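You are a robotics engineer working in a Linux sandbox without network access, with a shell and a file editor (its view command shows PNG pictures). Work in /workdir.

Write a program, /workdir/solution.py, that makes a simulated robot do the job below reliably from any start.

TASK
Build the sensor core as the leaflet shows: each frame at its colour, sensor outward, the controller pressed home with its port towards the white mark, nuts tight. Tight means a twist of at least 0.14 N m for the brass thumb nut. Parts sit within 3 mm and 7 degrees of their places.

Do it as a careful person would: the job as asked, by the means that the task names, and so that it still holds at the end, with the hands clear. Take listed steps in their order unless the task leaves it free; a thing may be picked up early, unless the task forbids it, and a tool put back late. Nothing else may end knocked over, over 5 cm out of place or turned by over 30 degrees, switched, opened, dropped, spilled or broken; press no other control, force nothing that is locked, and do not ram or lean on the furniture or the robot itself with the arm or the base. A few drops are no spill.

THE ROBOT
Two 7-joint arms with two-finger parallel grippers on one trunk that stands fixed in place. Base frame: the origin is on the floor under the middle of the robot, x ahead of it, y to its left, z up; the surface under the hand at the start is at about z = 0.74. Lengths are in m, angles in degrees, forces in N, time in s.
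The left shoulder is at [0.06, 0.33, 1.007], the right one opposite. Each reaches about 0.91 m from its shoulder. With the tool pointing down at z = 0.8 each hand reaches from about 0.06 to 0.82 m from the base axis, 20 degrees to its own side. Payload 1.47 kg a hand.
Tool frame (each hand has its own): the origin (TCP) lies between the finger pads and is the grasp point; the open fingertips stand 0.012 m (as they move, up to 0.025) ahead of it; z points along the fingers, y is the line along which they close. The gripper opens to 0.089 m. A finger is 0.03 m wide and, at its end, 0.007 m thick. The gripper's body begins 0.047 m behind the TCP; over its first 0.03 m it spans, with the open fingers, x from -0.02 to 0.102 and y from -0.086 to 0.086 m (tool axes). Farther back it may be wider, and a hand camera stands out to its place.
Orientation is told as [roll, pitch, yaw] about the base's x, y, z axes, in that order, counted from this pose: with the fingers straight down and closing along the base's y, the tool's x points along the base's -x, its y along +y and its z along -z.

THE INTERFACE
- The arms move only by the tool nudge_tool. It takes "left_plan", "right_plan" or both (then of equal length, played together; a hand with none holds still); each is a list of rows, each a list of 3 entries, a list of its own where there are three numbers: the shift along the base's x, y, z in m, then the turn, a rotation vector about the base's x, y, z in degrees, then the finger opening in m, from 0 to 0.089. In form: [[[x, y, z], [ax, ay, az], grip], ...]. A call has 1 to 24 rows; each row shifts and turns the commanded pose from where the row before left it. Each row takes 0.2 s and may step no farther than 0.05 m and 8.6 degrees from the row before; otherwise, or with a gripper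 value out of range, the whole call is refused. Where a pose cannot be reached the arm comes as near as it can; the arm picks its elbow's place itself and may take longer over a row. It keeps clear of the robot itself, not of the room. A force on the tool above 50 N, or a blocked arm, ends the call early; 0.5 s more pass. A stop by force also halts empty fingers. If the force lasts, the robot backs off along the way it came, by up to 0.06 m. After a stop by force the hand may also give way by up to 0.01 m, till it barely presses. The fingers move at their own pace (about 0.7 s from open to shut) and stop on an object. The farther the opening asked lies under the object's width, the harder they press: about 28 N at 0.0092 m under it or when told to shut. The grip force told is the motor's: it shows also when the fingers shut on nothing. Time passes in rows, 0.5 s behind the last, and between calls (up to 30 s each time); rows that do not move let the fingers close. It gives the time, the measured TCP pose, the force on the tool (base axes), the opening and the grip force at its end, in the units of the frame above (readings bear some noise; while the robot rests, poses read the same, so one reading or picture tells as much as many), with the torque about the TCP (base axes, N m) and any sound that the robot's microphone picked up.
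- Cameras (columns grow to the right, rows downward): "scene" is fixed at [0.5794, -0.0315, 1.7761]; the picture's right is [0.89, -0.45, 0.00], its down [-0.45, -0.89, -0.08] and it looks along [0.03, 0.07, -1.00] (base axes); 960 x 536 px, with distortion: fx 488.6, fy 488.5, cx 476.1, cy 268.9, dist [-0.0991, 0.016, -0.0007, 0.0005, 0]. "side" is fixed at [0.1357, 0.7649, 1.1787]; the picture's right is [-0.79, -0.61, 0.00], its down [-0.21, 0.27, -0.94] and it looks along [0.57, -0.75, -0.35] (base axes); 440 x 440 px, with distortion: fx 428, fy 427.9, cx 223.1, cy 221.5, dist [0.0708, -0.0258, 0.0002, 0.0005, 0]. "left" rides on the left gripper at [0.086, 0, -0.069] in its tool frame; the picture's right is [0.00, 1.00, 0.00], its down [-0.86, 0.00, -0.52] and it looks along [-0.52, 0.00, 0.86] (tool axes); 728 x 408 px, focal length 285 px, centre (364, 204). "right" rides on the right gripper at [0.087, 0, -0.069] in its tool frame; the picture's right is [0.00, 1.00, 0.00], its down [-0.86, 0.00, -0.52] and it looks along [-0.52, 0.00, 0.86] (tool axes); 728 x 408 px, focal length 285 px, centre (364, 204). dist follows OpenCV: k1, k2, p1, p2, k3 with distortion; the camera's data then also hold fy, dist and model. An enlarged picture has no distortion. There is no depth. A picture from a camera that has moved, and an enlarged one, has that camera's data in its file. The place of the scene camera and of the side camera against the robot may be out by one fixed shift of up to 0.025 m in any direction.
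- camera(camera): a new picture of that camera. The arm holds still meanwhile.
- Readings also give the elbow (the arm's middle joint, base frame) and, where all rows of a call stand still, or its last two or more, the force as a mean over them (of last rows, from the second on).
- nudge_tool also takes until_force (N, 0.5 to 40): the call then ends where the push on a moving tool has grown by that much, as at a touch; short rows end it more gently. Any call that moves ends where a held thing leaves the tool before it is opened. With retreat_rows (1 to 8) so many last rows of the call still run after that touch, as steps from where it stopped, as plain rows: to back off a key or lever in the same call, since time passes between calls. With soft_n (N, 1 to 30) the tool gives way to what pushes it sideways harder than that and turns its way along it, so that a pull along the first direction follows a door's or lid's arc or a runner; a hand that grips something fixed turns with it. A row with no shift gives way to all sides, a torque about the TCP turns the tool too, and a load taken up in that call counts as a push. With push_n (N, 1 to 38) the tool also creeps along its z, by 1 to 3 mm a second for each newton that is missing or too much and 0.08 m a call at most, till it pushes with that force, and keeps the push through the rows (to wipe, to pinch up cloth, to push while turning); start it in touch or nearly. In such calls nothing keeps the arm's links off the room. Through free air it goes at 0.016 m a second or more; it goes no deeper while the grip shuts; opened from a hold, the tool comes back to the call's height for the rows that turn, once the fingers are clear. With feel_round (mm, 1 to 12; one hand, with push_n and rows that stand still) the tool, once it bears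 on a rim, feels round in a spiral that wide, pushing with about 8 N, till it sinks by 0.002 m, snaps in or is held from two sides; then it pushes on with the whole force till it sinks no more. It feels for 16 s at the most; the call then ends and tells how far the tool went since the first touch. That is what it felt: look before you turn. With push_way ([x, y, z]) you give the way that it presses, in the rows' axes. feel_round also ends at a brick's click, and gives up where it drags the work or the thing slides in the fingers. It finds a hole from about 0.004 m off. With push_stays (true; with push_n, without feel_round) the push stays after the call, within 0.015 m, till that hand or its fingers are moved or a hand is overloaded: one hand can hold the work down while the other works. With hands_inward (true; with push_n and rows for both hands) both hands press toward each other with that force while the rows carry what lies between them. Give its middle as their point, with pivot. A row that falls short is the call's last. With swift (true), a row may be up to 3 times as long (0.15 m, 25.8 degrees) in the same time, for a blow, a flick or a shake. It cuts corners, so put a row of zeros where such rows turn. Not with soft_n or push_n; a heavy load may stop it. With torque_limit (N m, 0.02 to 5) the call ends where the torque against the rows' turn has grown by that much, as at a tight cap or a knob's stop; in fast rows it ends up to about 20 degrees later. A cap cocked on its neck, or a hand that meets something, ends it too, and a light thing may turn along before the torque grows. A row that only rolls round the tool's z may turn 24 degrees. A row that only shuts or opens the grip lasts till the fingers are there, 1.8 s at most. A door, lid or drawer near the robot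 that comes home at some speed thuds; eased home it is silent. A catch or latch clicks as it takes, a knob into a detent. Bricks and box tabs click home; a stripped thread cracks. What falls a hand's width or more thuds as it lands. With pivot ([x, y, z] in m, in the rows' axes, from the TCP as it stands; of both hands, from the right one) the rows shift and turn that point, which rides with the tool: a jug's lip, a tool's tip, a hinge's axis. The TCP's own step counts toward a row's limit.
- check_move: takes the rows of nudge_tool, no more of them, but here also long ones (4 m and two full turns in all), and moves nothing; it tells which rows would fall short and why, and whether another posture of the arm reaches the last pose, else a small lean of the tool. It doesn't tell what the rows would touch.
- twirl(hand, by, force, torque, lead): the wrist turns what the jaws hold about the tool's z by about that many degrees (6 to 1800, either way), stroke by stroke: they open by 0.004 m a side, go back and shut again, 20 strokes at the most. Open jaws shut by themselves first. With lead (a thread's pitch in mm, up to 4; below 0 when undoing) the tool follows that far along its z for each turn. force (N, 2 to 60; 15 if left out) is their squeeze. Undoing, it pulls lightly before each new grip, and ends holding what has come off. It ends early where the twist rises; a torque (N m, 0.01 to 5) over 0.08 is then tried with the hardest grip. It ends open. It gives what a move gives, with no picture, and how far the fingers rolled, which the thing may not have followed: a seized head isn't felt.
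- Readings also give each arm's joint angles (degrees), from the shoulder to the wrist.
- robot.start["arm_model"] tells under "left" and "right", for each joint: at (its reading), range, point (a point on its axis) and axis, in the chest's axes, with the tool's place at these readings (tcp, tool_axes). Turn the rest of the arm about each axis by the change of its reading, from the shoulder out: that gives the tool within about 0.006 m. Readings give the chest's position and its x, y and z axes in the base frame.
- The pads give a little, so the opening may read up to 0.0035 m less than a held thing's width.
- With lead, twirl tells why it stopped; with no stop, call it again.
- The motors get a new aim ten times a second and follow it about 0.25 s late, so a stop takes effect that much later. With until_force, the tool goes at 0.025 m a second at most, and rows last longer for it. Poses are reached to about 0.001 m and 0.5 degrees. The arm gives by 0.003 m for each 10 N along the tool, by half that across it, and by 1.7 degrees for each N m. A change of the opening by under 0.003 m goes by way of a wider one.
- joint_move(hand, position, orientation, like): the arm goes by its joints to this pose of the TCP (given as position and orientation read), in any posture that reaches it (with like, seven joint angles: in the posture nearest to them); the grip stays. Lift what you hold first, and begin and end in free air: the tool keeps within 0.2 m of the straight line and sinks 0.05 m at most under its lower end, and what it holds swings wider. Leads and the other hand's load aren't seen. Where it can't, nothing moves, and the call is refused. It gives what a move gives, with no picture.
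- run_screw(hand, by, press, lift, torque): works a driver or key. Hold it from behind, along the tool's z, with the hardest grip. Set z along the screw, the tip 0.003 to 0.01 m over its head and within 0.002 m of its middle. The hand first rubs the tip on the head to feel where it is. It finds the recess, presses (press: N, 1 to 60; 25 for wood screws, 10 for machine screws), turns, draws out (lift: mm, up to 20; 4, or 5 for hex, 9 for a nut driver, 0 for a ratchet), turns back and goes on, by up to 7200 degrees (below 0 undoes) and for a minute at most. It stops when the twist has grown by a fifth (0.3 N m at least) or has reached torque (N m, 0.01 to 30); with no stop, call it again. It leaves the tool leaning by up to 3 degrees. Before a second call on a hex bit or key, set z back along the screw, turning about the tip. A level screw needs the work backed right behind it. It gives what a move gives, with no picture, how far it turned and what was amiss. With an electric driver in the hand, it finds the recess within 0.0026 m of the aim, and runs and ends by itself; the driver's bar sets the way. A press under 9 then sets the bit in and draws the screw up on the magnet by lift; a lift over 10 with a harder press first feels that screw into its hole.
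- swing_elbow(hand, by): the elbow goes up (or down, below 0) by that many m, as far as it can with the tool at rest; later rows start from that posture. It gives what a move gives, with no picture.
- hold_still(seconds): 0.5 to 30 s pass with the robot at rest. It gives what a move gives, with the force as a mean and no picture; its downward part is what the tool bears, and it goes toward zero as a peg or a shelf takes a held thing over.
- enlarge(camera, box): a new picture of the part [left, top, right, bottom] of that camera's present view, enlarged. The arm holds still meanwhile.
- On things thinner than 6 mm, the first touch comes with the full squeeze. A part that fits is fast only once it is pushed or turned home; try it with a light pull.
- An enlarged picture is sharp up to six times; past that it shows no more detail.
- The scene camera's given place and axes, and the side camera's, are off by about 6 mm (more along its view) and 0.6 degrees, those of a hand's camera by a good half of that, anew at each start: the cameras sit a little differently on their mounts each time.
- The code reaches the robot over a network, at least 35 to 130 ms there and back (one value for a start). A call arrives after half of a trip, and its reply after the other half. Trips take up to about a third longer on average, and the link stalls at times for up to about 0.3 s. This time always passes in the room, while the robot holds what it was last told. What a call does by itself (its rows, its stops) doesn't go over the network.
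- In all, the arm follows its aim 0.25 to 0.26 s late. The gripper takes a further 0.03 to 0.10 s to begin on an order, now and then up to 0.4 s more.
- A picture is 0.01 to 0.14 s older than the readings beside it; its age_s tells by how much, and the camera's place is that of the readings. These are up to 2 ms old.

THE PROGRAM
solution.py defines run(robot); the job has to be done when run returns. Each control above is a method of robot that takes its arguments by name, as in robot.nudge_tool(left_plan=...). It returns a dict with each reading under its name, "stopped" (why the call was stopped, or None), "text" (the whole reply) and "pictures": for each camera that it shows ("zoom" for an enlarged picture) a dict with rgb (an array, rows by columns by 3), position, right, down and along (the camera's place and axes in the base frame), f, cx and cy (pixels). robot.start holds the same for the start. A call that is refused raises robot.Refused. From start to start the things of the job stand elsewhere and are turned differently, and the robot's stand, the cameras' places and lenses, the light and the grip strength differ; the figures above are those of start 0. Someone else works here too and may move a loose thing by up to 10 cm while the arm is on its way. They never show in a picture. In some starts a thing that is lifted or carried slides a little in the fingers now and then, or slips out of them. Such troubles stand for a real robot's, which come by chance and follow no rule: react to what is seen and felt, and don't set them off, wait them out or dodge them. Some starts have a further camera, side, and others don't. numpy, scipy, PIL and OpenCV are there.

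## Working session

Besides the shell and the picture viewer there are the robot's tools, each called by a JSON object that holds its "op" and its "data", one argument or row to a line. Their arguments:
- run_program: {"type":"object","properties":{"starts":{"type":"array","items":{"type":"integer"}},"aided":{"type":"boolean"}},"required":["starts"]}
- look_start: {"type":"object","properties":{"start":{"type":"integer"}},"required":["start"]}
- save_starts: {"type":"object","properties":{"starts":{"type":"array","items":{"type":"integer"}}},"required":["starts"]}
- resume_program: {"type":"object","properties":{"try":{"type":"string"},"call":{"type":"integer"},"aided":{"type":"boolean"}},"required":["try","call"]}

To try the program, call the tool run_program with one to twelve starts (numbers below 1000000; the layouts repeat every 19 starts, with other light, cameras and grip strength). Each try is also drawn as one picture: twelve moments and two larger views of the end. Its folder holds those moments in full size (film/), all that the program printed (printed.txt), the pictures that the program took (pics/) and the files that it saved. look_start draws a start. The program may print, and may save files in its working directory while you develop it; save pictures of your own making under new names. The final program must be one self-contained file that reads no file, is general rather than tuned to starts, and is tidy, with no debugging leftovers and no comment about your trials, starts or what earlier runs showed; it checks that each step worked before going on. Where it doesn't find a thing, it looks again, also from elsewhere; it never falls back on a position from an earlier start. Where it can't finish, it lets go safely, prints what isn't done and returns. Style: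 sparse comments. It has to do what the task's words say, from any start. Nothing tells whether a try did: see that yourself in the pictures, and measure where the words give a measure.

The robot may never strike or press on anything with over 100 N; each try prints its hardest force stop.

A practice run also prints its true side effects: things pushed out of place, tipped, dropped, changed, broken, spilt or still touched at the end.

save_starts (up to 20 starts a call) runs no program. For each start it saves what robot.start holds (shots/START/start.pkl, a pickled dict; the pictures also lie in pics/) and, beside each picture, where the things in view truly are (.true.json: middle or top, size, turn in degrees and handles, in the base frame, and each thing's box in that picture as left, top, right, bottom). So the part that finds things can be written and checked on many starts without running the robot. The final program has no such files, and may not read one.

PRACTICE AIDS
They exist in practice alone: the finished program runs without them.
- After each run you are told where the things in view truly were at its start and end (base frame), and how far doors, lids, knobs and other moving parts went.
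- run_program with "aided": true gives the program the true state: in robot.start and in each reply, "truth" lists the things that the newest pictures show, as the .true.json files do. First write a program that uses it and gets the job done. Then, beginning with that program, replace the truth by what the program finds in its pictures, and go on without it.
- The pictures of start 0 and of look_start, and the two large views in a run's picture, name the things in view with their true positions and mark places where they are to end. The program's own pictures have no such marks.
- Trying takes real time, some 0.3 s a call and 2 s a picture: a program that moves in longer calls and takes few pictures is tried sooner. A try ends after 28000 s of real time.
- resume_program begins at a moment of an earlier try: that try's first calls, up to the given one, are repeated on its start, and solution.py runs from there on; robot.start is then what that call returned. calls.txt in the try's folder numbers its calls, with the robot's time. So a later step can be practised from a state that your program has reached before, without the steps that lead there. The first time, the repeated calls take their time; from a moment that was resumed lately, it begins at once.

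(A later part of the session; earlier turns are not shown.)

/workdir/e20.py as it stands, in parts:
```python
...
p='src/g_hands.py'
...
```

```bash
cd /workdir && for s in 1 4 10; do echo "=== start $s"; grep -v -E "^\S+ \S+   (feel|slide|snap|off)" runs/019_start$s/log.txt | awk '/step blue/{p=1} p' | cut -c1-260 | head -90; done
```

```text
=== start 1
382 #270 [real 690 cpu 44] ==== step blue frame
395 #277 located <blue frame (479.5,95.1,785.7|26.4 t91.3) s0.81> from [<blue frame (479.7,96.0,785.1|26.3 t90.7) s0.80>] was <blue frame (478.3,97.9,785.1|26.1 t90.7) s0.60>
395 #277 grasp left 7 0 w2 (479.9,94.0,838.0|26.4 t178.7)
400 #281 before pick 0.732 [-0.03 -0.14 -0.00]
405 #284 at grasp [-0.00 -0.00 -0.00] [0.13 -0.05 0.08] [0.90 -0.70 -0.60]
406 #285 gripped 1.9 [0.20 0.70 -0.90]
407 #286 lifted 1.9 [0.90 0.60 0.40]
407 #287 SOUND stopped in row 5 (left hand): the held thing left the tool; the commanded pose is now the measured one [stopped text time chest position chest axes stopped in row 5 (left hand) truth pictures]
409 #287 stop left stopped in row 5 (left hand): the held thing left the tool; the commanded pose is now the measured one [-0.40 0.70 0.40]
409 #287 TROUBLE the blue frame slipped out of the fingers
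430 #296 located <blue frame (468.8,117.0,794.9|26.6 t55.0) s0.80> from [<blue frame (468.5,113.0,798.4|27.7 t60.0) s0.75> <blue frame (469.9,120.5,792.1|23.0 t45.0) s0.69> <blue frame (469.4,127.2,783.6|23.3 t30.0) s0.53>] was <blue frame (478.9,95.2,781.6|26
430 #296 grasp left 56 25.4 w2 (455.3,143.7,837.7|-153.5 t145.0)
439 #298 posture [6.1 -14.8 9.7 151.8 60.4 32.0 -187.3] [49.8 -18.3 -33.3 154.2 42.5 22.6 -174.9]
440 #300 before pick 0.59 [-0.25 -0.86 -0.00]
446 #303 at grasp [0.00 -0.00 0.00] [0.08 0.15 -0.10] [0.80 -0.30 -0.10]
451 #304 gripped 8.1 [0.10 -0.30 0.00]
451 #304 TROUBLE the fingers did not close on the blue frame
465 #314 located <blue frame (470.0,115.2,795.0|26.7 t55.4) s0.80> from [<blue frame (470.0,115.3,794.9|26.5 t55.0) s0.80>] was <blue frame (468.6,116.1,794.9|27.3 t55.0) s0.80>
465 #314 grasp left 91 21 w8.3 (441.0,90.2,819.4|116.6 t159.0)
494 #318 before pick 0.803 [0.30 -0.62 0.00]
502 #322 at grasp [-0.00 0.00 0.00] [-0.16 -0.14 -0.04] [0.60 -0.90 -0.10]
503 #323 gripped 8.5 [0.00 -1.3 0.20]
505 #324 lifted 8.5 [0.50 0.00 -1.00]
515 #332 to pass <blue frame (449.4,-100.1,949.9|-180.0 t27.7) s0.00> 0 was <blue frame (449.4,-100.1,949.9|-180.0 t27.7) s0.80>
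515 #332 TROUBLE the blue frame cannot be made out in the fingers
522 #336 lifted 8.5 [-0.30 0.00 -0.80]
528 #342 to pass <blue frame (449.9,-100.2,950.2|-180.0 t27.7) s0.00> 0 was <blue frame (449.9,-100.2,950.2|-180.0 t27.7) s0.80>
528 #342 TROUBLE the blue frame cannot be made out in the fingers
535 #346 lifted 8.5 [0.00 1.00 -0.50]
541 #352 to pass <blue frame (450.2,-100.2,950.5|-180.0 t27.7) s0.00> 0 was <blue frame (450.2,-100.2,950.5|-180.0 t27.7) s0.80>
541 #352 TROUBLE the blue frame cannot be made out in the fingers
548 #356 lifted 8.5 [0.00 1.00 -0.30]
554 #362 to pass <blue frame (449.5,-100.4,950.1|-180.0 t27.7) s0.00> 0 was <blue frame (449.5,-100.4,950.1|-180.0 t27.7) s0.80>
554 #362 TROUBLE the blue frame cannot be made out in the fingers
561 #366 lifted 8.5 [0.20 -0.20 0.40]
567 #372 to pass <blue frame (449.7,-100.5,950.3|-180.0 t27.7) s0.00> 0 was <blue frame (449.7,-100.5,950.3|-180.0 t27.7) s0.80>
567 #372 TROUBLE the blue frame cannot be made out in the fingers
574 #376 lifted 8.5 [-0.20 -0.20 0.30]
580 #382 to pass <blue frame (449.6,-100.6,950.0|-180.0 t27.7) s0.00> 0 was <blue frame (449.6,-100.6,950.0|-180.0 t27.7) s0.80>
580 #382 TROUBLE the blue frame cannot be made out in the fingers
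587 #386 lifted 8.5 [-0.40 0.10 -0.60]
606 #392 stop left stopped in row 12 (left hand): the force on the tool changed by as much as was asked; the commanded pose now lies on the row's line, as far along as the tool got [-0.70 -0.10 -0.20]
606 #392 laid [-0.00 0.00 -0.00] [0.13 0.03 0.02] [-0.70 -0.10 -0.20]
621 #401 located <blue frame (359.2,317.0,740.4|148.7 t1.0) s0.86> from [<blue frame (359.0,316.7,741.0|148.6) s0.90> <blue frame (358.5,316.2,742.7|-121.4 t180.0) s0.71> <blue frame (356.2,310.1,752.4|-31.8 t14.3) s0.53>] was <blue frame (360.1,319.5,752.4|-3
621 #401 grasp left 68 0 w8.3 (378.6,348.9,766.2|148.7 t180.0)
633 #405 before pick 0.72 [0.39 0.03 0.00]
643 #410 stop left stopped in row 5 (left hand): the force on the tool changed by as much as was asked; the commanded pose now lies on the row's line, as far along as the tool got [1.1 -0.10 0.80]
643 #410 at grasp [0.00 -0.00 0.00] [0.17 -0.10 -0.23] [1.1 -0.10 0.80]
644 #411 gripped 0.2 [-0.50 -0.70 2.8]
644 #411 TROUBLE the fingers did not close on the blue frame
661 #421 located <blue frame (359.6,317.1,740.7|-31.2 t0.4) s0.89> from [<blue frame (359.6,317.2,740.4|-31.3) s0.91>] was <blue frame (359.6,317.0,740.4|148.5) s0.86>
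661 #421 grasp left 74 0 w8.3 (327.6,336.4,766.5|58.8 t180.0)
670 #425 before pick 0.755 [0.10 0.01 0.00]
679 #429 stop left stopped in row 4 (left hand): the force on the tool changed by as much as was asked; the commanded pose now lies on the row's line, as far along as the tool got [0.40 0.50 0.80]
679 #429 at grasp [0.00 -0.00 0.00] [0.17 -0.10 0.10] [0.40 0.50 0.80]
680 #430 gripped 0.1 [-0.10 -0.20 3.6]
680 #430 TROUBLE the fingers did not close on the blue frame
695 #440 located <blue frame (357.9,319.0,740.5|-30.8 t0.9) s0.86> from [<blue frame (357.8,318.8,740.7|-30.9) s0.91>] was <blue frame (359.7,317.1,740.7|148.7) s0.89>
695 #440 grasp left 75 0 w8.3 (377.1,351.1,766.3|-30.8 t180.0)
702 #444 before pick 0.667 [-0.07 -0.12 0.00]
711 #448 stop left stopped in row 4 (left hand): the force on the tool changed by as much as was asked; the commanded pose now lies on the row's line, as far along as the tool got [0.10 0.20 0.50]
711 #448 at grasp [0.00 -0.00 0.00] [0.00 0.00 0.20] [0.10 0.20 0.50]
712 #449 gripped 0 [0.50 -0.10 3.2]
712 #449 TROUBLE the fingers did not close on the blue frame
725 #459 located <blue frame (358.6,317.9,740.5|149.2 t0.6) s0.84> from [<blue frame (358.6,317.8,740.5|149.1) s0.91>] was <blue frame (357.9,318.9,740.5|149.3) s0.86>
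725 #459 grasp left 93 0 w8.3 (377.8,350.0,766.3|149.2 t180.0)
740 #463 before pick 0.713 [0.22 0.12 0.00]
749 #467 stop left stopped in row 5 (left hand): the force on the tool changed by as much as was asked; the commanded pose now lies on the row's line, as far along as the tool got [0.30 0.40 0.70]
749 #467 at grasp [-0.00 -0.00 0.00] [0.05 0.09 0.05] [0.30 0.40 0.70]
750 #468 gripped 0.1 [0.30 0.40 2.4]
750 #468 TROUBLE the fingers did not close on the blue frame
=== start 4
347 #246 [real 663 cpu 41] ==== step blue frame
360 #254 located <blue frame (524.7,237.0,786.6|-27.9 t91.4) s0.83> from [<blue frame (524.7,237.1,785.9|-28.1 t89.0) s0.70>] was <blue frame (524.2,236.7,785.9|151.8 t89.0) s0.60>
360 #254 grasp left 3 0 w2 (524.1,235.9,838.9|152.1 t178.6)
367 #258 before pick 0.783 [-0.16 -0.35 -0.00]
373 #263 at grasp [-0.00 0.00 0.00] [-0.02 0.13 0.07] [0.40 0.70 0.30]
374 #264 gripped 2.1 [0.50 0.20 -0.40]
376 #265 lifted 2.1 [-0.10 0.00 -0.40]
394 #274 core 0.7 (484.3,67.1,740.0|-153.7) [0.11 -0.09 -0.00]
394 #274 in hand 0.69 [0.68 -0.01 0.07] [-0.08 0.24 -0.20]
416 #295 core 0.69 (484.4,67.2,740.0|-153.6) [0.09 0.06 -0.00]
416 #295 confirm 0.7 (526.7,87.7,790.8|116.6 t90.7)
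416 #295 [real 766 cpu 46] ==== step green frame
429 #302 located <green frame (545.2,275.7,786.3|-28.0 t91.2) s0.84> from [<green frame (545.1,275.5,786.1|-28.0 t88.8) s0.69>] was <green frame (545.0,275.6,786.1|151.9 t88.8) s0.60>
429 #302 grasp left 6 0 w2 (544.7,274.8,838.6|-28.0 t178.8)
434 #306 before pick 0.757 [-0.06 0.07 0.00]
439 #310 at grasp [0.00 0.00 0.00] [0.18 0.13 -0.08] [-0.30 0.30 0.00]
440 #311 gripped 2.4 [-0.90 0.40 0.60]
442 #312 lifted 2.4 [0.00 0.50 -0.70]
456 #320 core 0.69 (484.3,67.1,740.0|-153.7) [-0.16 -0.09 -0.00]
456 #320 in hand 0.65 [0.24 -0.37 -0.26] [-0.17 -0.49 0.04]
481 #344 core 0.67 (484.3,67.2,740.0|-153.7) [0.03 0.13 -0.00]
481 #344 confirm 0.62 (505.5,24.8,790.0|26.0 t89.8)
481 #344 [real 880 cpu 50] ==== step red frame
495 #351 located <red frame (566.2,314.6,786.4|-28.0 t91.3) s0.86> from [<red frame (566.1,314.3,786.0|-28.5 t88.7) s0.76>] was <red frame (565.8,314.6,786.0|152.0 t88.7) s0.60>
495 #351 grasp left 4 0 w2 (565.7,313.5,838.7|152.0 t178.7)
502 #355 before pick 0.768 [-0.17 -0.25 -0.00]
508 #360 at grasp [0.00 0.00 0.00] [0.00 -0.23 -0.13] [0.30 0.10 0.10]
509 #361 gripped 1.9 [-0.50 0.60 -1.2]
511 #362 lifted 1.9 [0.40 1.2 -0.10]
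516 #364 posture [28.7 -1.5 -0.00 119.6 -0.07 61.9 55.1] [17.2 -1.6 11.4 119.7 0.40 61.8 54.6]
526 #370 core 0.66 (484.5,67.0,740.0|-153.7) [0.18 -0.19 -0.00]
526 #370 in hand 0.8 [0.01 0.10 -0.19] [-0.00 -0.38 -0.40]
550 #392 core 0.65 (484.4,67.0,740.0|-153.7) [-0.08 0.05 -0.00]
550 #392 confirm 0.7 (463.5,108.7,790.5|-153.9 t90.4)
550 #392 [real 997 cpu 56] ==== step yellow frame
564 #399 located <yellow frame (586.4,353.3,785.8|-27.9 t91.2) s0.82> from [<yellow frame (586.6,352.2,786.0|-28.5 t89.1) s0.72>] was <yellow frame (586.6,353.6,786.0|152.2 t89.1) s0.60>
564 #399 grasp left 3 0 w2 (586.0,352.3,838.1|-27.9 t178.8)
570 #403 before pick 0.775 [-0.06 0.04 0.00]
575 #406 at grasp [-0.00 0.00 -0.00] [0.07 -0.15 0.08] [0.30 -0.10 1.3]
576 #407 gripped 1.8 [0.50 -0.30 -0.70]
578 #408 lifted 1.8 [-0.80 0.30 -0.10]
583 #411 DROPPED [1 0] 0
583 #411 TROUBLE the yellow frame slipped out of the fingers
600 #420 located <yellow frame (605.6,385.9,755.6|152.2 t21.5) s0.79> from [<yellow frame (596.9,385.4,742.7|-116.8 t180.0) s0.62> <yellow frame (607.4,380.6,761.6|157.9 t30.0) s0.58> <yellow frame (605.6,390.0,751.7|148.4 t15.0) s0.53>] was <yellow frame (586
600 #420 grasp left 95 20 w8.3 (643.4,377.2,781.1|-117.8 t179.7)
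634 #424 before pick 0.803 [0.67 0.81 -0.00]
644 #428 at grasp [0.00 0.00 0.01] [-0.26 0.15 -0.23] [-0.30 -0.80 -0.10]
645 #429 gripped 8.5 [0.60 0.40 0.40]
647 #430 lifted 8.5 [0.10 0.20 -0.60]
660 #437 to pass <yellow frame (450.2,-100.1,950.1|179.8 t34.1) s0.00> 0 was <yellow frame (450.2,-100.1,950.1|179.8 t34.1) s0.79>
660 #437 TROUBLE the yellow frame cannot be made out in the fingers
667 #441 lifted 8.5 [0.10 -0.30 -0.20]
673 #447 to pass <yellow frame (450.1,-99.9,950.2|179.8 t34.1) s0.00> 0 was <yellow frame (450.1,-99.9,950.2|179.8 t34.1) s0.79>
673 #447 TROUBLE the yellow frame cannot be made out in the fingers
681 #451 lifted 8.5 [0.10 -0.70 -0.20]
687 #457 to pass <yellow frame (450.4,-100.2,950.5|179.8 t34.1) s0.00> 0 was <yellow frame (450.4,-100.2,950.5|179.8 t34.1) s0.79>
687 #457 TROUBLE the yellow frame cannot be made out in the fingers
694 #461 lifted 8.5 [0.50 -0.40 0.00]
701 #467 to pass <yellow frame (449.9,-100.3,949.7|179.8 t34.1) s0.00> 0 was <yellow frame (449.9,-100.3,949.7|179.8 t34.1) s0.79>
701 #467 TROUBLE the yellow frame cannot be made out in the fingers
708 #471 lifted 8.5 [0.20 1.3 0.50]
714 #477 to pass <yellow frame (450.3,-100.4,950.2|179.8 t34.1) s0.00> 0 was <yellow frame (450.3,-100.4,950.2|179.8 t34.1) s0.79>
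714 #477 TROUBLE the yellow frame cannot be made out in the fingers
722 #481 lifted 8.5 [0.20 -0.50 -0.20]
728 #487 to pass <yellow frame (449.9,-99.6,949.9|179.8 t34.1) s0.00> 0 was <yellow frame (449.9,-99.6,949.9|179.8 t34.1) s0.79>
728 #487 TROUBLE the yellow frame cannot be made out in the fingers
735 #491 lifted 8.5 [0.60 0.40 0.60]
742 #497 to pass <yellow frame (449.9,-100.0,950.0|179.8 t34.1) s0.00> 0 was <yellow frame (449.9,-100.0,950.0|179.8 t34.1) s0.79>
742 #497 TROUBLE the yellow frame cannot be made out in the fingers
749 #501 lifted 8.5 [-0.30 0.50 0.20]
765 #504 stop left stopped in row 12 (left hand): the force on the tool changed by as much as was asked; the commanded pose now lies on the row's line, as far along as the tool got [0.60 -0.10 -0.20]
765 #504 laid [-0.00 0.00 0.00] [-0.09 0.04 -0.13] [0.60 -0.10 -0.20]
775 #513 located <yellow frame (358.5,196.8,741.1|-22.6 t0.7) s0.87> from [<yellow frame (355.5,193.7,748.4|-23.3 t11.4) s0.64>] was <yellow frame (360.1,199.6,748.4|-23.3 t11.4) s0.79>
775 #513 grasp right 70 0 w8.3 (344.2,162.3,766.9|157.4 t180.0)
790 #519 before pick 0.789 [0.19 -0.24 0.00]
803 #526 stop right stopped in row 4 (right hand): the force on the tool changed by as much as was asked; the commanded pose now lies on the row's line, as far along as the tool got [-0.80 -0.70 -0.40]
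803 #526 at grasp [-0.00 -0.00 0.00] [-0.09 0.04 -0.10] [-0.80 -0.70 -0.40]
804 #527 gripped 0 [1.1 0.20 2.0]
804 #527 TROUBLE the fingers did not close on the yellow frame
818 #538 located <yellow frame (358.6,197.2,740.6|157.3 t0.8) s0.87> from [<yellow frame (358.3,196.9,741.1|157.4) s0.88>] was <yellow frame (358.7,196.6,741.1|-22.6) s0.87>
818 #538 grasp left 74 0 w8.3 (344.2,162.7,766.4|-22.7 t180.0)
833 #542 before pick 0.72 [-0.10 0.14 0.00]
843 #548 stop left stopped in row 3 (left hand): the force on the tool changed by as much as was asked; the commanded pose now lies on the row's line, as far along as the tool got [-1.1 0.30 0.00]
843 #548 at grasp [-0.00 -0.00 0.00] [-0.22 -0.01 0.02] [-1.1 0.30 0.00]
844 #549 gripped 0.1 [-0.10 0.70 3.8]
844 #549 TROUBLE the fingers did not close on the yellow frame
859 #559 located <yellow frame (359.6,199.4,740.7|157.1 t0.8) s0.87> from [<yellow frame (359.5,199.3,740.6|157.2) s0.87>] was <yellow frame (358.5,197.3,740.6|-22.8) s0.87>
859 #559 grasp left 76 0 w8.3 (325.2,213.9,766.5|67.1 t180.0)
871 #563 before pick 0.755 [0.01 -0.01 0.00]
881 #568 stop left stopped in row 4 (left hand): the force on the tool changed by as much as was asked; the commanded pose now lies on the row's line, as far along as the tool got [-0.30 -0.30 -0.40]
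=== start 10
387 #275 [real 709 cpu 43] ==== step blue frame
399 #282 located <blue frame (472.7,256.4,785.7|9.3 t91.0) s0.83> from [<blue frame (472.5,256.0,786.0|9.4 t88.8) s0.73>] was <blue frame (473.1,256.1,786.0|-170.7 t88.8) s0.60>
399 #282 grasp left 8 0 w2 (472.7,255.4,838.0|-170.7 t179.0)
406 #286 before pick 0.634 [0.11 -0.57 -0.00]
411 #289 at grasp [-0.00 0.00 0.00] [0.05 0.01 -0.16] [-0.40 0.50 -1.00]
412 #290 gripped 2 [-1.00 1.5 0.20]
414 #291 lifted 2 [-0.60 -0.60 0.80]
416 #293 SOUND heard: thud [stopped text time chest position chest axes heard truth pictures]
420 #295 DROPPED [1 0.15] 0.0002
420 #295 TROUBLE the blue frame slipped out of the fingers
439 #304 located <blue frame (498.2,125.5,779.8|-87.5 t60.9) s0.37> from [<blue frame (503.8,127.9,776.4|-177.8 t60.0) s0.59> <blue frame (489.5,127.7,776.4|-179.2 t60.0) s0.52> <blue frame (501.6,114.0,798.4|-177.8 t60.0) s0.51>] was <blue frame (509.2,151.6,
447 #311 noticed <blue frame (502.2,101.7,785.8|166.1 t90.0) s0.71>
481 #317 located <blue frame (493.5,109.9,779.8|172.9 t75.1) s0.43> from [<blue frame (490.6,96.7,785.8|-10.8 t90.0) s0.38> <blue frame (479.3,98.3,802.3|178.0 t75.0) s0.35> <blue frame (472.7,116.1,780.3|-173.2 t75.0) s0.34>] was <blue frame (502.2,101.7,785.
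592 #356 noticed <blue frame (485.6,96.0,785.8|-30.3 t90.0) s0.45>
614 #362 located <blue frame (483.5,99.7,808.8|-108.7 t70.5) s0.45> from [<blue frame (489.1,111.2,780.3|178.6 t75.0) s0.49> <blue frame (500.4,99.0,802.3|168.0 t75.0) s0.48> <blue frame (468.9,112.1,780.3|171.0 t75.0) s0.41>] was <blue frame (485.6,96.0,785.8
614 #362 grasp left 97 21 w8.3 (446.3,114.3,830.4|80.5 t158.7)
631 #366 before pick 0.107 [0.07 -0.12 -0.00]
631 #366 TROUBLE the blue frame is no longer where it was
653 #375 located <blue frame (507.4,129.9,771.3|179.7 t61.4) s0.31> from [<blue frame (524.4,122.6,770.1|-176.0 t45.0) s0.59> <blue frame (516.2,127.6,776.4|178.5 t60.0) s0.55> <blue frame (506.1,113.8,798.4|178.8 t60.0) s0.49>] was <blue frame (483.5,99.7,808
660 #382 noticed <blue frame (456.7,105.1,785.8|-0.2 t90.0) s0.49>
688 #388 located <blue frame (529.2,150.8,752.7|176.1 t58.7) s0.32> from [<blue frame (524.7,134.9,776.4|-173.6 t60.0) s0.48> <blue frame (538.2,134.5,776.4|-172.7 t60.0) s0.38> <blue frame (509.2,116.4,798.4|-175.9 t60.0) s0.34>] was <blue frame (456.7,105.1,
815 #434 noticed <blue frame (622.2,36.1,780.3|-95.0 t75.0) s0.59>
836 #441 located <blue frame (508.2,134.3,761.7|-165.4 t175.4) s0.25> from [<blue frame (506.1,132.1,763.0|-73.8) s0.54> <blue frame (508.9,113.0,770.1|152.7 t45.0) s0.53> <blue frame (498.8,156.5,741.0|-53.4) s0.49>] was <blue frame (622.2,36.1,780.3|-95.0 t7
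868 #452 TROUBLE the blue frame is nowhere to be seen
880 #461 noticed <blue frame (502.3,101.7,785.8|166.1 t90.0) s0.71>
906 #467 located <blue frame (488.0,100.1,803.0|174.1 t73.1) s0.49> from [<blue frame (536.6,125.6,776.4|176.3 t60.0) s0.53> <blue frame (512.2,112.0,780.3|174.3 t75.0) s0.38> <blue frame (498.8,100.2,802.3|-164.1 t75.0) s0.34>] was <blue frame (502.3,101.7,78
906 #467 grasp right 43 28.4 w2 (476.2,86.0,853.0|174.3 t163.1)
918 #472 before pick 0.395 [-0.01 -0.47 -0.00]
922 #474 at grasp [0.00 -0.00 -0.00] [0.01 0.20 -0.22] [-0.70 0.60 0.20]
923 #475 gripped 1.9 [0.70 0.20 0.00]
925 #476 lifted 1.9 [0.80 -0.40 0.30]
931 #479 stop right stopped in row 4 (right hand): the force on the tool changed by as much as was asked; the commanded pose now lies on the row's line, as far along as the tool got [1.7 1.4 0.10]
931 #479 short [-0.15 -0.96 -8.6] [-0.03 0.40 -0.26] [33.4 38.2 1.4 67.9 -0.70 73.3 -51.4] 128 0.598 stopped in row 4 (right hand): the force on the tool changed by as much as was asked; the commanded pose now lies on the row's line, as far along as the tool g
931 #479 TROUBLE the right hand did not get there
933 #480 lifted 1.9 [1.1 0.90 -0.90]
936 #482 stop right stopped in row 4 (right hand): the force on the tool changed by as much as was asked; the commanded pose now lies on the row's line, as far along as the tool got [0.20 0.80 0.00]
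936 #482 short [0.15 -3.7 -6.9] [-0.51 0.64 -0.35] [33.2 38.0 1.9 68.5 -0.80 72.4 -51.3] 128 0.598 stopped in row 4 (right hand): the force on the tool changed by as much as was asked; the commanded pose now lies on the row's line, as far along as the tool got
936 #482 TROUBLE the right hand did not get there
938 #483 lifted 1.9 [-0.60 -0.20 0.00]
950 #491 core 0.67 (550.0,30.0,740.0|176.1) [-0.21 0.23 -0.00]
950 #491 in hand 0.68 [8.4 -0.02 20.8] [1.7 -40.5 -0.24]
976 #497 laid [-0.00 0.00 0.01] [0.02 0.10 -0.12] [-0.30 -0.20 0.70]
992 #506 located <blue frame (379.2,-0.7,741.1|26.2 t1.2) s0.89> from [<blue frame (379.1,-0.7,741.0|26.1) s0.91> <blue frame (378.5,-0.7,742.7|116.2 t180.0) s0.73> <blue frame (372.9,-0.7,757.8|-156.4 t28.3) s0.48>] was <blue frame (380.8,-1.0,757.8|-156.8 t2
992 #506 grasp left 74 0 w8.3 (362.5,33.3,766.1|26.2 t178.8)
1016 #512 before pick 0.802 [-0.66 0.19 0.00]
1028 #519 stop left stopped in row 3 (left hand): the force on the tool changed by as much as was asked; the commanded pose now lies on the row's line, as far along as the tool got [-1.00 1.1 1.4]
1028 #519 at grasp [-0.00 0.00 0.00] [-0.10 -0.05 0.01] [-1.00 1.1 1.4]
1029 #520 gripped 0 [1.5 0.20 3.1]
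1029 #520 TROUBLE the fingers did not close on the blue frame
1047 #532 located <blue frame (378.0,2.1,741.1|-152.6 t1.1) s0.89> from [<blue frame (377.9,2.1,741.1|-152.8 t1.2) s0.90>] was <blue frame (378.6,-0.6,741.1|-153.5 t1.2) s0.89>
1047 #532 grasp left 77 0 w8.3 (360.6,35.7,766.2|-152.6 t178.9)
1066 #538 before pick 0.804 [0.30 0.22 0.00]
1076 #543 stop left stopped in row 3 (left hand): the force on the tool changed by as much as was asked; the commanded pose now lies on the row's line, as far along as the tool got [0.30 0.30 0.60]
1076 #543 at grasp [-0.00 0.00 0.00] [-0.02 0.10 0.19] [0.30 0.30 0.60]
1077 #544 gripped 0 [0.70 -0.30 2.4]
1077 #544 TROUBLE the fingers did not close on the blue frame
1090 #554 located <blue frame (376.9,3.9,741.2|-152.8 t0.3) s0.89> from [<blue frame (376.6,3.8,741.1|-153.0 t1.1) s0.90>] was <blue frame (378.3,2.3,741.1|-152.7 t1.1) s0.89>
1090 #554 grasp right 81 0 w8.3 (343.6,-13.2,767.0|-62.8 t180.0)
1128 #560 before pick 0.791 [-0.12 0.28 0.00]
1137 #564 stop right stopped in row 5 (right hand): the force on the tool changed by as much as was asked; the commanded pose now lies on the row's line, as far along as the tool got [-0.20 -1.3 0.20]
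1137 #564 at grasp [0.00 -0.00 0.00] [-0.13 0.04 -0.02] [-0.20 -1.3 0.20]
1138 #565 gripped 0 [-0.60 1.2 2.2]
1138 #565 TROUBLE the fingers did not close on the blue frame
1156 #576 located <blue frame (376.1,3.1,741.2|-153.1 t0.4) s0.90> from [<blue frame (375.9,3.0,741.3|-153.1) s0.90>] was <blue frame (376.7,4.2,741.3|27.1) s0.89>
1156 #576 grasp left 94 20 w8.3 (358.8,36.2,767.5|26.9 t170.0)
1190 #580 before pick 0.795 [-0.27 0.10 -0.00]
1198 #582 stop left stopped in row 4 (left hand): the force on the tool changed by as much as was asked; the commanded pose now lies on the row's line, as far along as the tool got [0.10 -0.30 2.0]
1198 #582 TROUBLE the fingers met something beside the blue frame
1218 #592 located <blue frame (364.1,56.4,741.0|25.8 t0.7) s0.89> from [<blue frame (363.9,56.4,741.0|25.8) s0.90> <blue frame (363.2,55.8,742.7|115.7 t180.0) s0.71> <blue frame (361.2,53.2,751.7|29.6 t15.0) s0.60>] was <blue frame (375.8,3.2,741.2|-153.1) s0.
1218 #592 grasp right 93 20 w8.3 (348.3,90.3,767.2|-154.2 t170.0)
1257 #598 before pick 0.749 [0.29 0.28 0.00]
1266 #603 stop right stopped in row 3 (right hand): the force on the tool changed by as much as was asked; the commanded pose now lies on the row's line, as far along as the tool got [-0.30 -0.60 0.40]
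1266 #603 at grasp [0.00 -0.00 -0.00] [-0.09 -0.04 0.10] [-0.30 -0.60 0.40]
1268 #604 gripped 7.9 [-0.40 0.60 0.00]
1270 #605 lifted 7.9 [-0.10 0.10 0.40]
1280 #610 posture [20.2 -5.9 4.2 120.1 51.5 56.6 -192.0] [115.3 -43.8 -74.8 123.5 -9.1 40.6 -150.5]
1282 #614 to pass <blue frame (450.5,-100.7,950.6|-7.4 t46.1) s0.90> 0.84 was <blue frame (450.2,-99.8,949.9|-7.2 t46.0) s0.89>
1291 #618 at grasp [-0.00 0.00 -0.00] [-0.21 0.02 -0.02] [-0.50 -0.10 -0.20]
1292 #619 gripped 2 [0.50 -0.10 -0.20]
1313 #630 core 0.67 (550.3,30.1,740.0|175.9) [0.24 0.11 -0.00]
1313 #630 in hand 0.74 [0.46 -0.26 -0.39] [0.02 -0.48 0.19]
1339 #655 core 0.68 (550.3,30.1,740.0|175.9) [0.01 -0.01 0.00]
1339 #655 confirm 0.75 (596.2,25.5,790.5|85.9 t90.2)
1339 #655 [real 2107 cpu 430] ==== step green frame
1352 #662 located <green frame (465.4,299.8,785.7|9.3 t91.1) s0.83> from [<green frame (465.2,299.1,786.2|9.5 t88.5) s0.69>] was <green frame (466.0,299.6,786.2|-170.6 t88.5) s0.60>
1352 #662 grasp left 7 0 w2 (465.5,298.8,838.0|9.3 t178.9)
1356 #666 before pick 0.681 [-0.07 -0.31 -0.00]
1361 #669 at grasp [-0.00 -0.00 0.00] [-0.04 -0.01 -0.09] [0.00 0.00 -0.20]
1362 #670 gripped 2.1 [-1.2 0.60 0.50]
1364 #671 lifted 2.1 [-1.2 0.10 -0.70]
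```

```bash
cd /workdir && cat > pz2.py <<'E'
import sys, ast
run, a, b = sys.argv[1], int(sys.argv[2]), int(sys.argv[3])
for line in open(f"runs/{run}/poses.txt"):
    n, k, r, kw = eval(line, {"array": lambda x: x, "np": __import__("numpy")})
    if a <= n <= b:
        h = "left" if "left_plan" in kw or kw.get("hand") == "left" else "right"
        plan = kw.get(h + "_plan")
        s = ""
        if plan: s = f"rows {len(plan)} sum {[round(sum(p[0][i] for p in plan)*1e3,1) for i in range(3)]} grip {plan[-1][2]*1e3:.1f} " + str({k: v for k, v in kw.items() if 'plan' not in k})
        print(n, k, h, r["time"], [round(v*1e3,1) for v in r[h+"_position"]], r[h+"_orientation"], "F", r[h+"_ft_force"], "gap", round(r[h+"_finger_gap"]*1e3,1), s, (r["stopped"] or "")[:20])
E
python3 pz2.py 019_start1 406 412; echo; python3 pz2.py 019_start10 599 606; echo; python3 pz2.py 019_start10 514 521; for s in 0 6 13; do echo == $s; grep -E "located <(blue|green|red)|grasp .* w8.3|gripped|TROUBLE|to pass" runs/019_start$s/log.txt | awk '/located <blue/{p=1} p' | cut -c1-150 | grep -v "to pass" | uniq -f2 | head -50; done
```

```text
406 nudge_tool left 638.7 [379.3, 348.7, 773.5] [-0.3, 0.0, -31.4] F [0.0, -0.7, -0.6] gap 17.1 rows 12 sum [0.5, -0.0, -118.9] grip 17.3 {'until_force': 8} 
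407 nudge_tool left 639.9 [378.8, 349.5, 767.4] [-0.2, 0.0, -31.3] F [-0.5, 0.3, 0.2] gap 17.1 rows 3 sum [-0.1, 0.3, -6.3] grip 17.3 {'until_force': 6} 
408 nudge_tool left 640.6 [379.9, 348.5, 766.5] [-0.2, 0.0, -31.4] F [-0.2, -0.2, 0.5] gap 17.1 rows 1 sum [0.3, -0.4, -0.9] grip 17.3 {} 
409 nudge_tool left 641.4 [378.8, 349.4, 766.5] [-0.2, 0.0, -31.3] F [0.3, -0.2, -0.1] gap 17.1 rows 1 sum [-0.6, 0.4, -0.2] grip 17.3 {} 
410 nudge_tool left 642.9 [379.0, 349.4, 765.2] [-0.2, 0.0, -31.3] F [1.1, -0.1, 0.8] gap 17.1 rows 8 sum [-0.0, -0.0, -5.0] grip 17.3 {'until_force': 3} stopped in row 5 (le
411 nudge_tool left 644.0 [379.4, 349.4, 766.2] [-0.2, 0.0, -31.3] F [-0.5, -0.7, 2.8] gap 0.2 rows 1 sum [0.0, 0.0, 0.0] grip 0.0 {} 
412 nudge_tool left 645.3 [379.1, 349.4, 765.6] [-0.2, 0.0, -31.3] F [1.1, 1.1, 1.5] gap 8.2 rows 1 sum [0.0, 0.0, 0.0] grip 8.2 {} 

599 nudge_tool right 1262.3 [347.7, 90.0, 776.5] [0.1, -10.1, 25.4] F [0.4, 0.7, 0.1] gap 16.7 rows 12 sum [0.4, 0.4, -118.3] grip 17.3 {'until_force': 8} 
600 nudge_tool right 1263.1 [348.9, 90.3, 776.1] [0.1, -10.0, 25.4] F [0.6, 0.5, 0.2] gap 16.7 rows 1 sum [0.8, 0.5, 0.3] grip 17.3 {} 
601 nudge_tool right 1264.5 [349.2, 91.0, 768.4] [0.1, -10.0, 25.4] F [-0.6, 0.1, 0.1] gap 16.7 rows 4 sum [-0.2, 0.3, -7.9] grip 17.3 {'until_force': 6} 
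602 nudge_tool right 1265.3 [349.2, 91.1, 767.5] [0.1, -10.0, 25.4] F [0.3, 0.3, -0.1] gap 16.7 rows 1 sum [-0.4, -0.3, -0.9] grip 17.3 {} 
603 nudge_tool right 1266.5 [348.4, 91.0, 767.5] [0.1, -10.0, 25.4] F [-0.3, -0.6, 0.4] gap 16.7 rows 8 sum [0.0, -0.0, -5.0] grip 17.3 {'until_force': 3} stopped in row 3 (ri
604 nudge_tool right 1267.9 [348.4, 90.9, 767.4] [0.1, -10.0, 25.4] F [-0.4, 0.6, 0.0] gap 7.9 rows 1 sum [0.0, 0.0, 0.0] grip 0.0 {} 
605 nudge_tool right 1269.7 [348.7, 89.4, 793.0] [0.1, -10.1, 25.3] F [-0.1, 0.1, 0.4] gap 7.9 rows 6 sum [0.0, 0.0, 25.0] grip 0.0 {'until_force': 25} 
606 nudge_tool right 1271.6 [348.7, 91.0, 896.4] [0.1, -10.0, 25.3] F [0.4, 0.7, -0.5] gap 7.9 rows 6 sum [0.0, 0.0, 103.1] grip 0.0 {} 

514 nudge_tool left 1022.8 [362.7, 33.7, 774.9] [1.1, 0.1, -153.5] F [0.3, 0.1, 0.0] gap 17.5 rows 1 sum [0.2, 1.1, -0.6] grip 17.3 {} 
515 nudge_tool left 1023.5 [361.5, 33.2, 773.7] [1.1, 0.1, -153.5] F [-0.3, -0.3, 0.2] gap 17.5 rows 1 sum [-0.9, -0.2, -0.7] grip 17.3 {} 
516 nudge_tool left 1024.7 [361.1, 34.7, 767.1] [1.1, 0.0, -153.5] F [-0.1, -0.7, 0.0] gap 17.5 rows 3 sum [0.1, 0.1, -6.6] grip 17.3 {'until_force': 6} 
517 nudge_tool left 1025.5 [362.3, 32.7, 767.4] [1.1, 0.1, -153.5] F [0.4, 0.2, 0.6] gap 17.5 rows 1 sum [0.5, -1.1, -0.8] grip 17.3 {} 
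518 nudge_tool left 1027.0 [362.3, 32.9, 765.4] [1.1, 0.0, -153.5] F [-1.2, -1.6, 2.0] gap 17.5 rows 1 sum [-0.5, 0.5, -1.1] grip 17.3 {} 
519 nudge_tool left 1028.2 [362.5, 33.2, 765.4] [1.1, 0.0, -153.5] F [-1.0, 1.1, 1.4] gap 17.5 rows 8 sum [0.0, -0.1, -5.0] grip 17.3 {'until_force': 3} stopped in row 3 (le
520 nudge_tool left 1029.2 [362.2, 33.2, 766.3] [1.1, 0.1, -153.4] F [1.5, 0.2, 3.1] gap 0.0 rows 1 sum [0.0, 0.0, 0.0] grip 0.0 {} 
521 nudge_tool left 1030.5 [361.7, 33.3, 766.9] [1.1, 0.1, -153.4] F [0.4, 1.0, 4.4] gap 8.1 rows 1 sum [0.0, 0.0, 0.0] grip 8.0 {} 
== 0
468 #303 located <blue frame (609.6,243.9,786.4|10.8 t91.2) s0.82> from [<blue frame (610.1,244.6,785.7|-169.2 t88.5) s0.64>] was <blue frame (610.5,2
487 #314 gripped 2 [0.60 0.60 0.70]
494 #318 TROUBLE the blue frame slipped out of the fingers
513 #327 located <blue frame (623.9,207.0,741.3|-12.0 t171.5) s0.42> from [<blue frame (625.2,226.7,742.7|86.0 t180.0) s0.44> <blue frame (622.1,207.0
546 #340 located <blue frame (617.9,200.2,754.6|11.0 t159.6) s0.88> from [<blue frame (620.3,202.7,742.7|99.4 t180.0) s0.66>] was <blue frame (617.0,2
546 #340 grasp left 77 0 w8.3 (581.3,193.1,780.6|101.0 t179.7)
571 #349 gripped 8.2 [-0.10 -0.20 0.60]
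583 #357 TROUBLE the blue frame cannot be made out in the fingers
705 #434 located <blue frame (379.7,-158.5,746.0|-56.7 t179.7) s0.88> from [<blue frame (378.1,-158.4,748.1|-53.6 t169.3) s0.74>] was <blue frame (379
705 #434 grasp right 71 0 w8.3 (348.4,-179.0,771.8|123.3 t180.0)
732 #447 gripped 8.6 [0.40 0.80 0.20]
746 #455 TROUBLE the blue frame cannot be made out in the fingers
755 #460 TROUBLE the right hand did not get there
776 #476 TROUBLE the blue frame cannot be made out in the fingers
== 6
432 #289 located <blue frame (509.3,143.4,785.7|34.9 t91.1) s0.82> from [<blue frame (509.0,142.0,787.1|35.2 t90.9) s0.80>] was <blue frame (509.8,141
446 #300 gripped 1.9 [-0.10 0.00 -0.20]
452 #304 TROUBLE the blue frame slipped out of the fingers
476 #313 located <blue frame (509.3,143.5,787.1|34.9 t91.2) s0.83> from [<blue frame (509.4,144.6,785.8|35.3 t90.0) s0.76> <blue frame (510.1,149.0,78
492 #321 gripped 2 [0.00 0.60 -0.20]
548 #361 located <green frame (484.2,179.6,785.6|35.0 t90.9) s0.83> from [<green frame (484.1,179.0,785.9|35.0 t90.4) s0.77>] was <green frame (484.9,
561 #371 gripped 1.8 [0.30 0.40 0.00]
569 #376 TROUBLE the green frame slipped out of the fingers
592 #385 located <green frame (544.3,96.7,756.5|37.4 t169.9) s0.80> from [<green frame (549.7,103.1,742.7|38.0 t180.0) s0.65> <green frame (541.8,94.4
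592 #385 grasp left 78 0 w8.3 (574.1,119.4,782.1|127.4 t179.7)
633 #395 gripped 8.3 [0.20 0.20 -0.50]
645 #403 TROUBLE the green frame cannot be made out in the fingers
774 #490 located <green frame (358.3,97.6,745.7|142.1 t179.6) s0.92> from [<green frame (356.5,96.0,748.3|141.0 t170.4) s0.73>] was <green frame (359.
774 #490 grasp right 71 0 w8.3 (335.4,68.1,771.5|-37.9 t180.0)
810 #500 gripped 8.3 [0.40 -0.60 0.10]
822 #508 TROUBLE the green frame cannot be made out in the fingers
869 #535 located <green frame (360.5,99.6,745.9|175.2 t179.3) s0.88> from [<green frame (360.7,99.5,745.0|175.2 t179.7) s0.92>] was <green frame (360.
869 #535 grasp left 71 0 w8.3 (363.6,136.8,771.7|-4.8 t180.0)
896 #545 gripped 8.6 [0.00 -0.80 0.00]
907 #553 TROUBLE the green frame cannot be made out in the fingers
== 13
415 #282 located <blue frame (508.9,233.6,784.9|5.8 t91.4) s0.77> from [<blue frame (509.0,233.1,785.1|6.2 t88.4) s0.68>] was <blue frame (509.4,233.2
431 #293 gripped 2.1 [0.70 0.20 -0.40]
489 #335 located <green frame (504.6,277.2,785.0|5.8 t91.3) s0.77> from [<green frame (505.0,277.9,785.3|-174.2 t88.4) s0.63>] was <green frame (505.0
500 #343 gripped 1.9 [-0.10 0.00 -0.10]
507 #347 TROUBLE the green frame slipped out of the fingers
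528 #356 located <green frame (509.1,215.5,766.4|6.3 t179.5) s0.85> from [<green frame (520.3,221.8,742.7|95.9 t180.0) s0.67> <green frame (517.1,206.
528 #356 grasp left 70 0 w8.3 (513.2,178.4,792.2|6.3 t180.0)
565 #368 gripped 8.2 [-0.20 0.60 0.20]
580 #377 TROUBLE the green frame cannot be made out in the fingers
743 #498 located <green frame (360.5,179.5,744.6|-116.8 t179.4) s0.89> from [<green frame (360.4,179.3,744.3|-116.9 t179.9) s0.93>] was <green frame (
743 #498 grasp left 76 0 w8.3 (377.3,212.8,770.4|-26.8 t180.0)
776 #508 gripped 8.4 [0.10 -0.30 -0.10]
788 #516 TROUBLE the green frame cannot be made out in the fingers
837 #542 located <green frame (359.5,176.6,745.1|-22.3 t179.4) s0.91> from [<green frame (359.4,176.4,745.6|-22.6 t179.7) s0.91>] was <green frame (35
837 #542 grasp right 76 0 w8.3 (345.3,142.0,770.9|157.7 t180.0)
874 #553 gripped 8.6 [0.00 1.00 -0.60]
878 #555 TROUBLE the green frame slipped out of the fingers
896 #565 located <green frame (336.8,114.8,744.8|-39.3 t179.6) s0.91> from [<green frame (337.3,114.8,742.7|-39.2 t180.0) s0.87> <green frame (325.6,1
896 #565 grasp left 80 10 w8.3 (316.6,83.0,770.2|-39.3 t170.0)
928 #573 gripped 8.5 [-0.10 0.90 -0.70]
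937 #578 TROUBLE the green frame slipped out of the fingers
```

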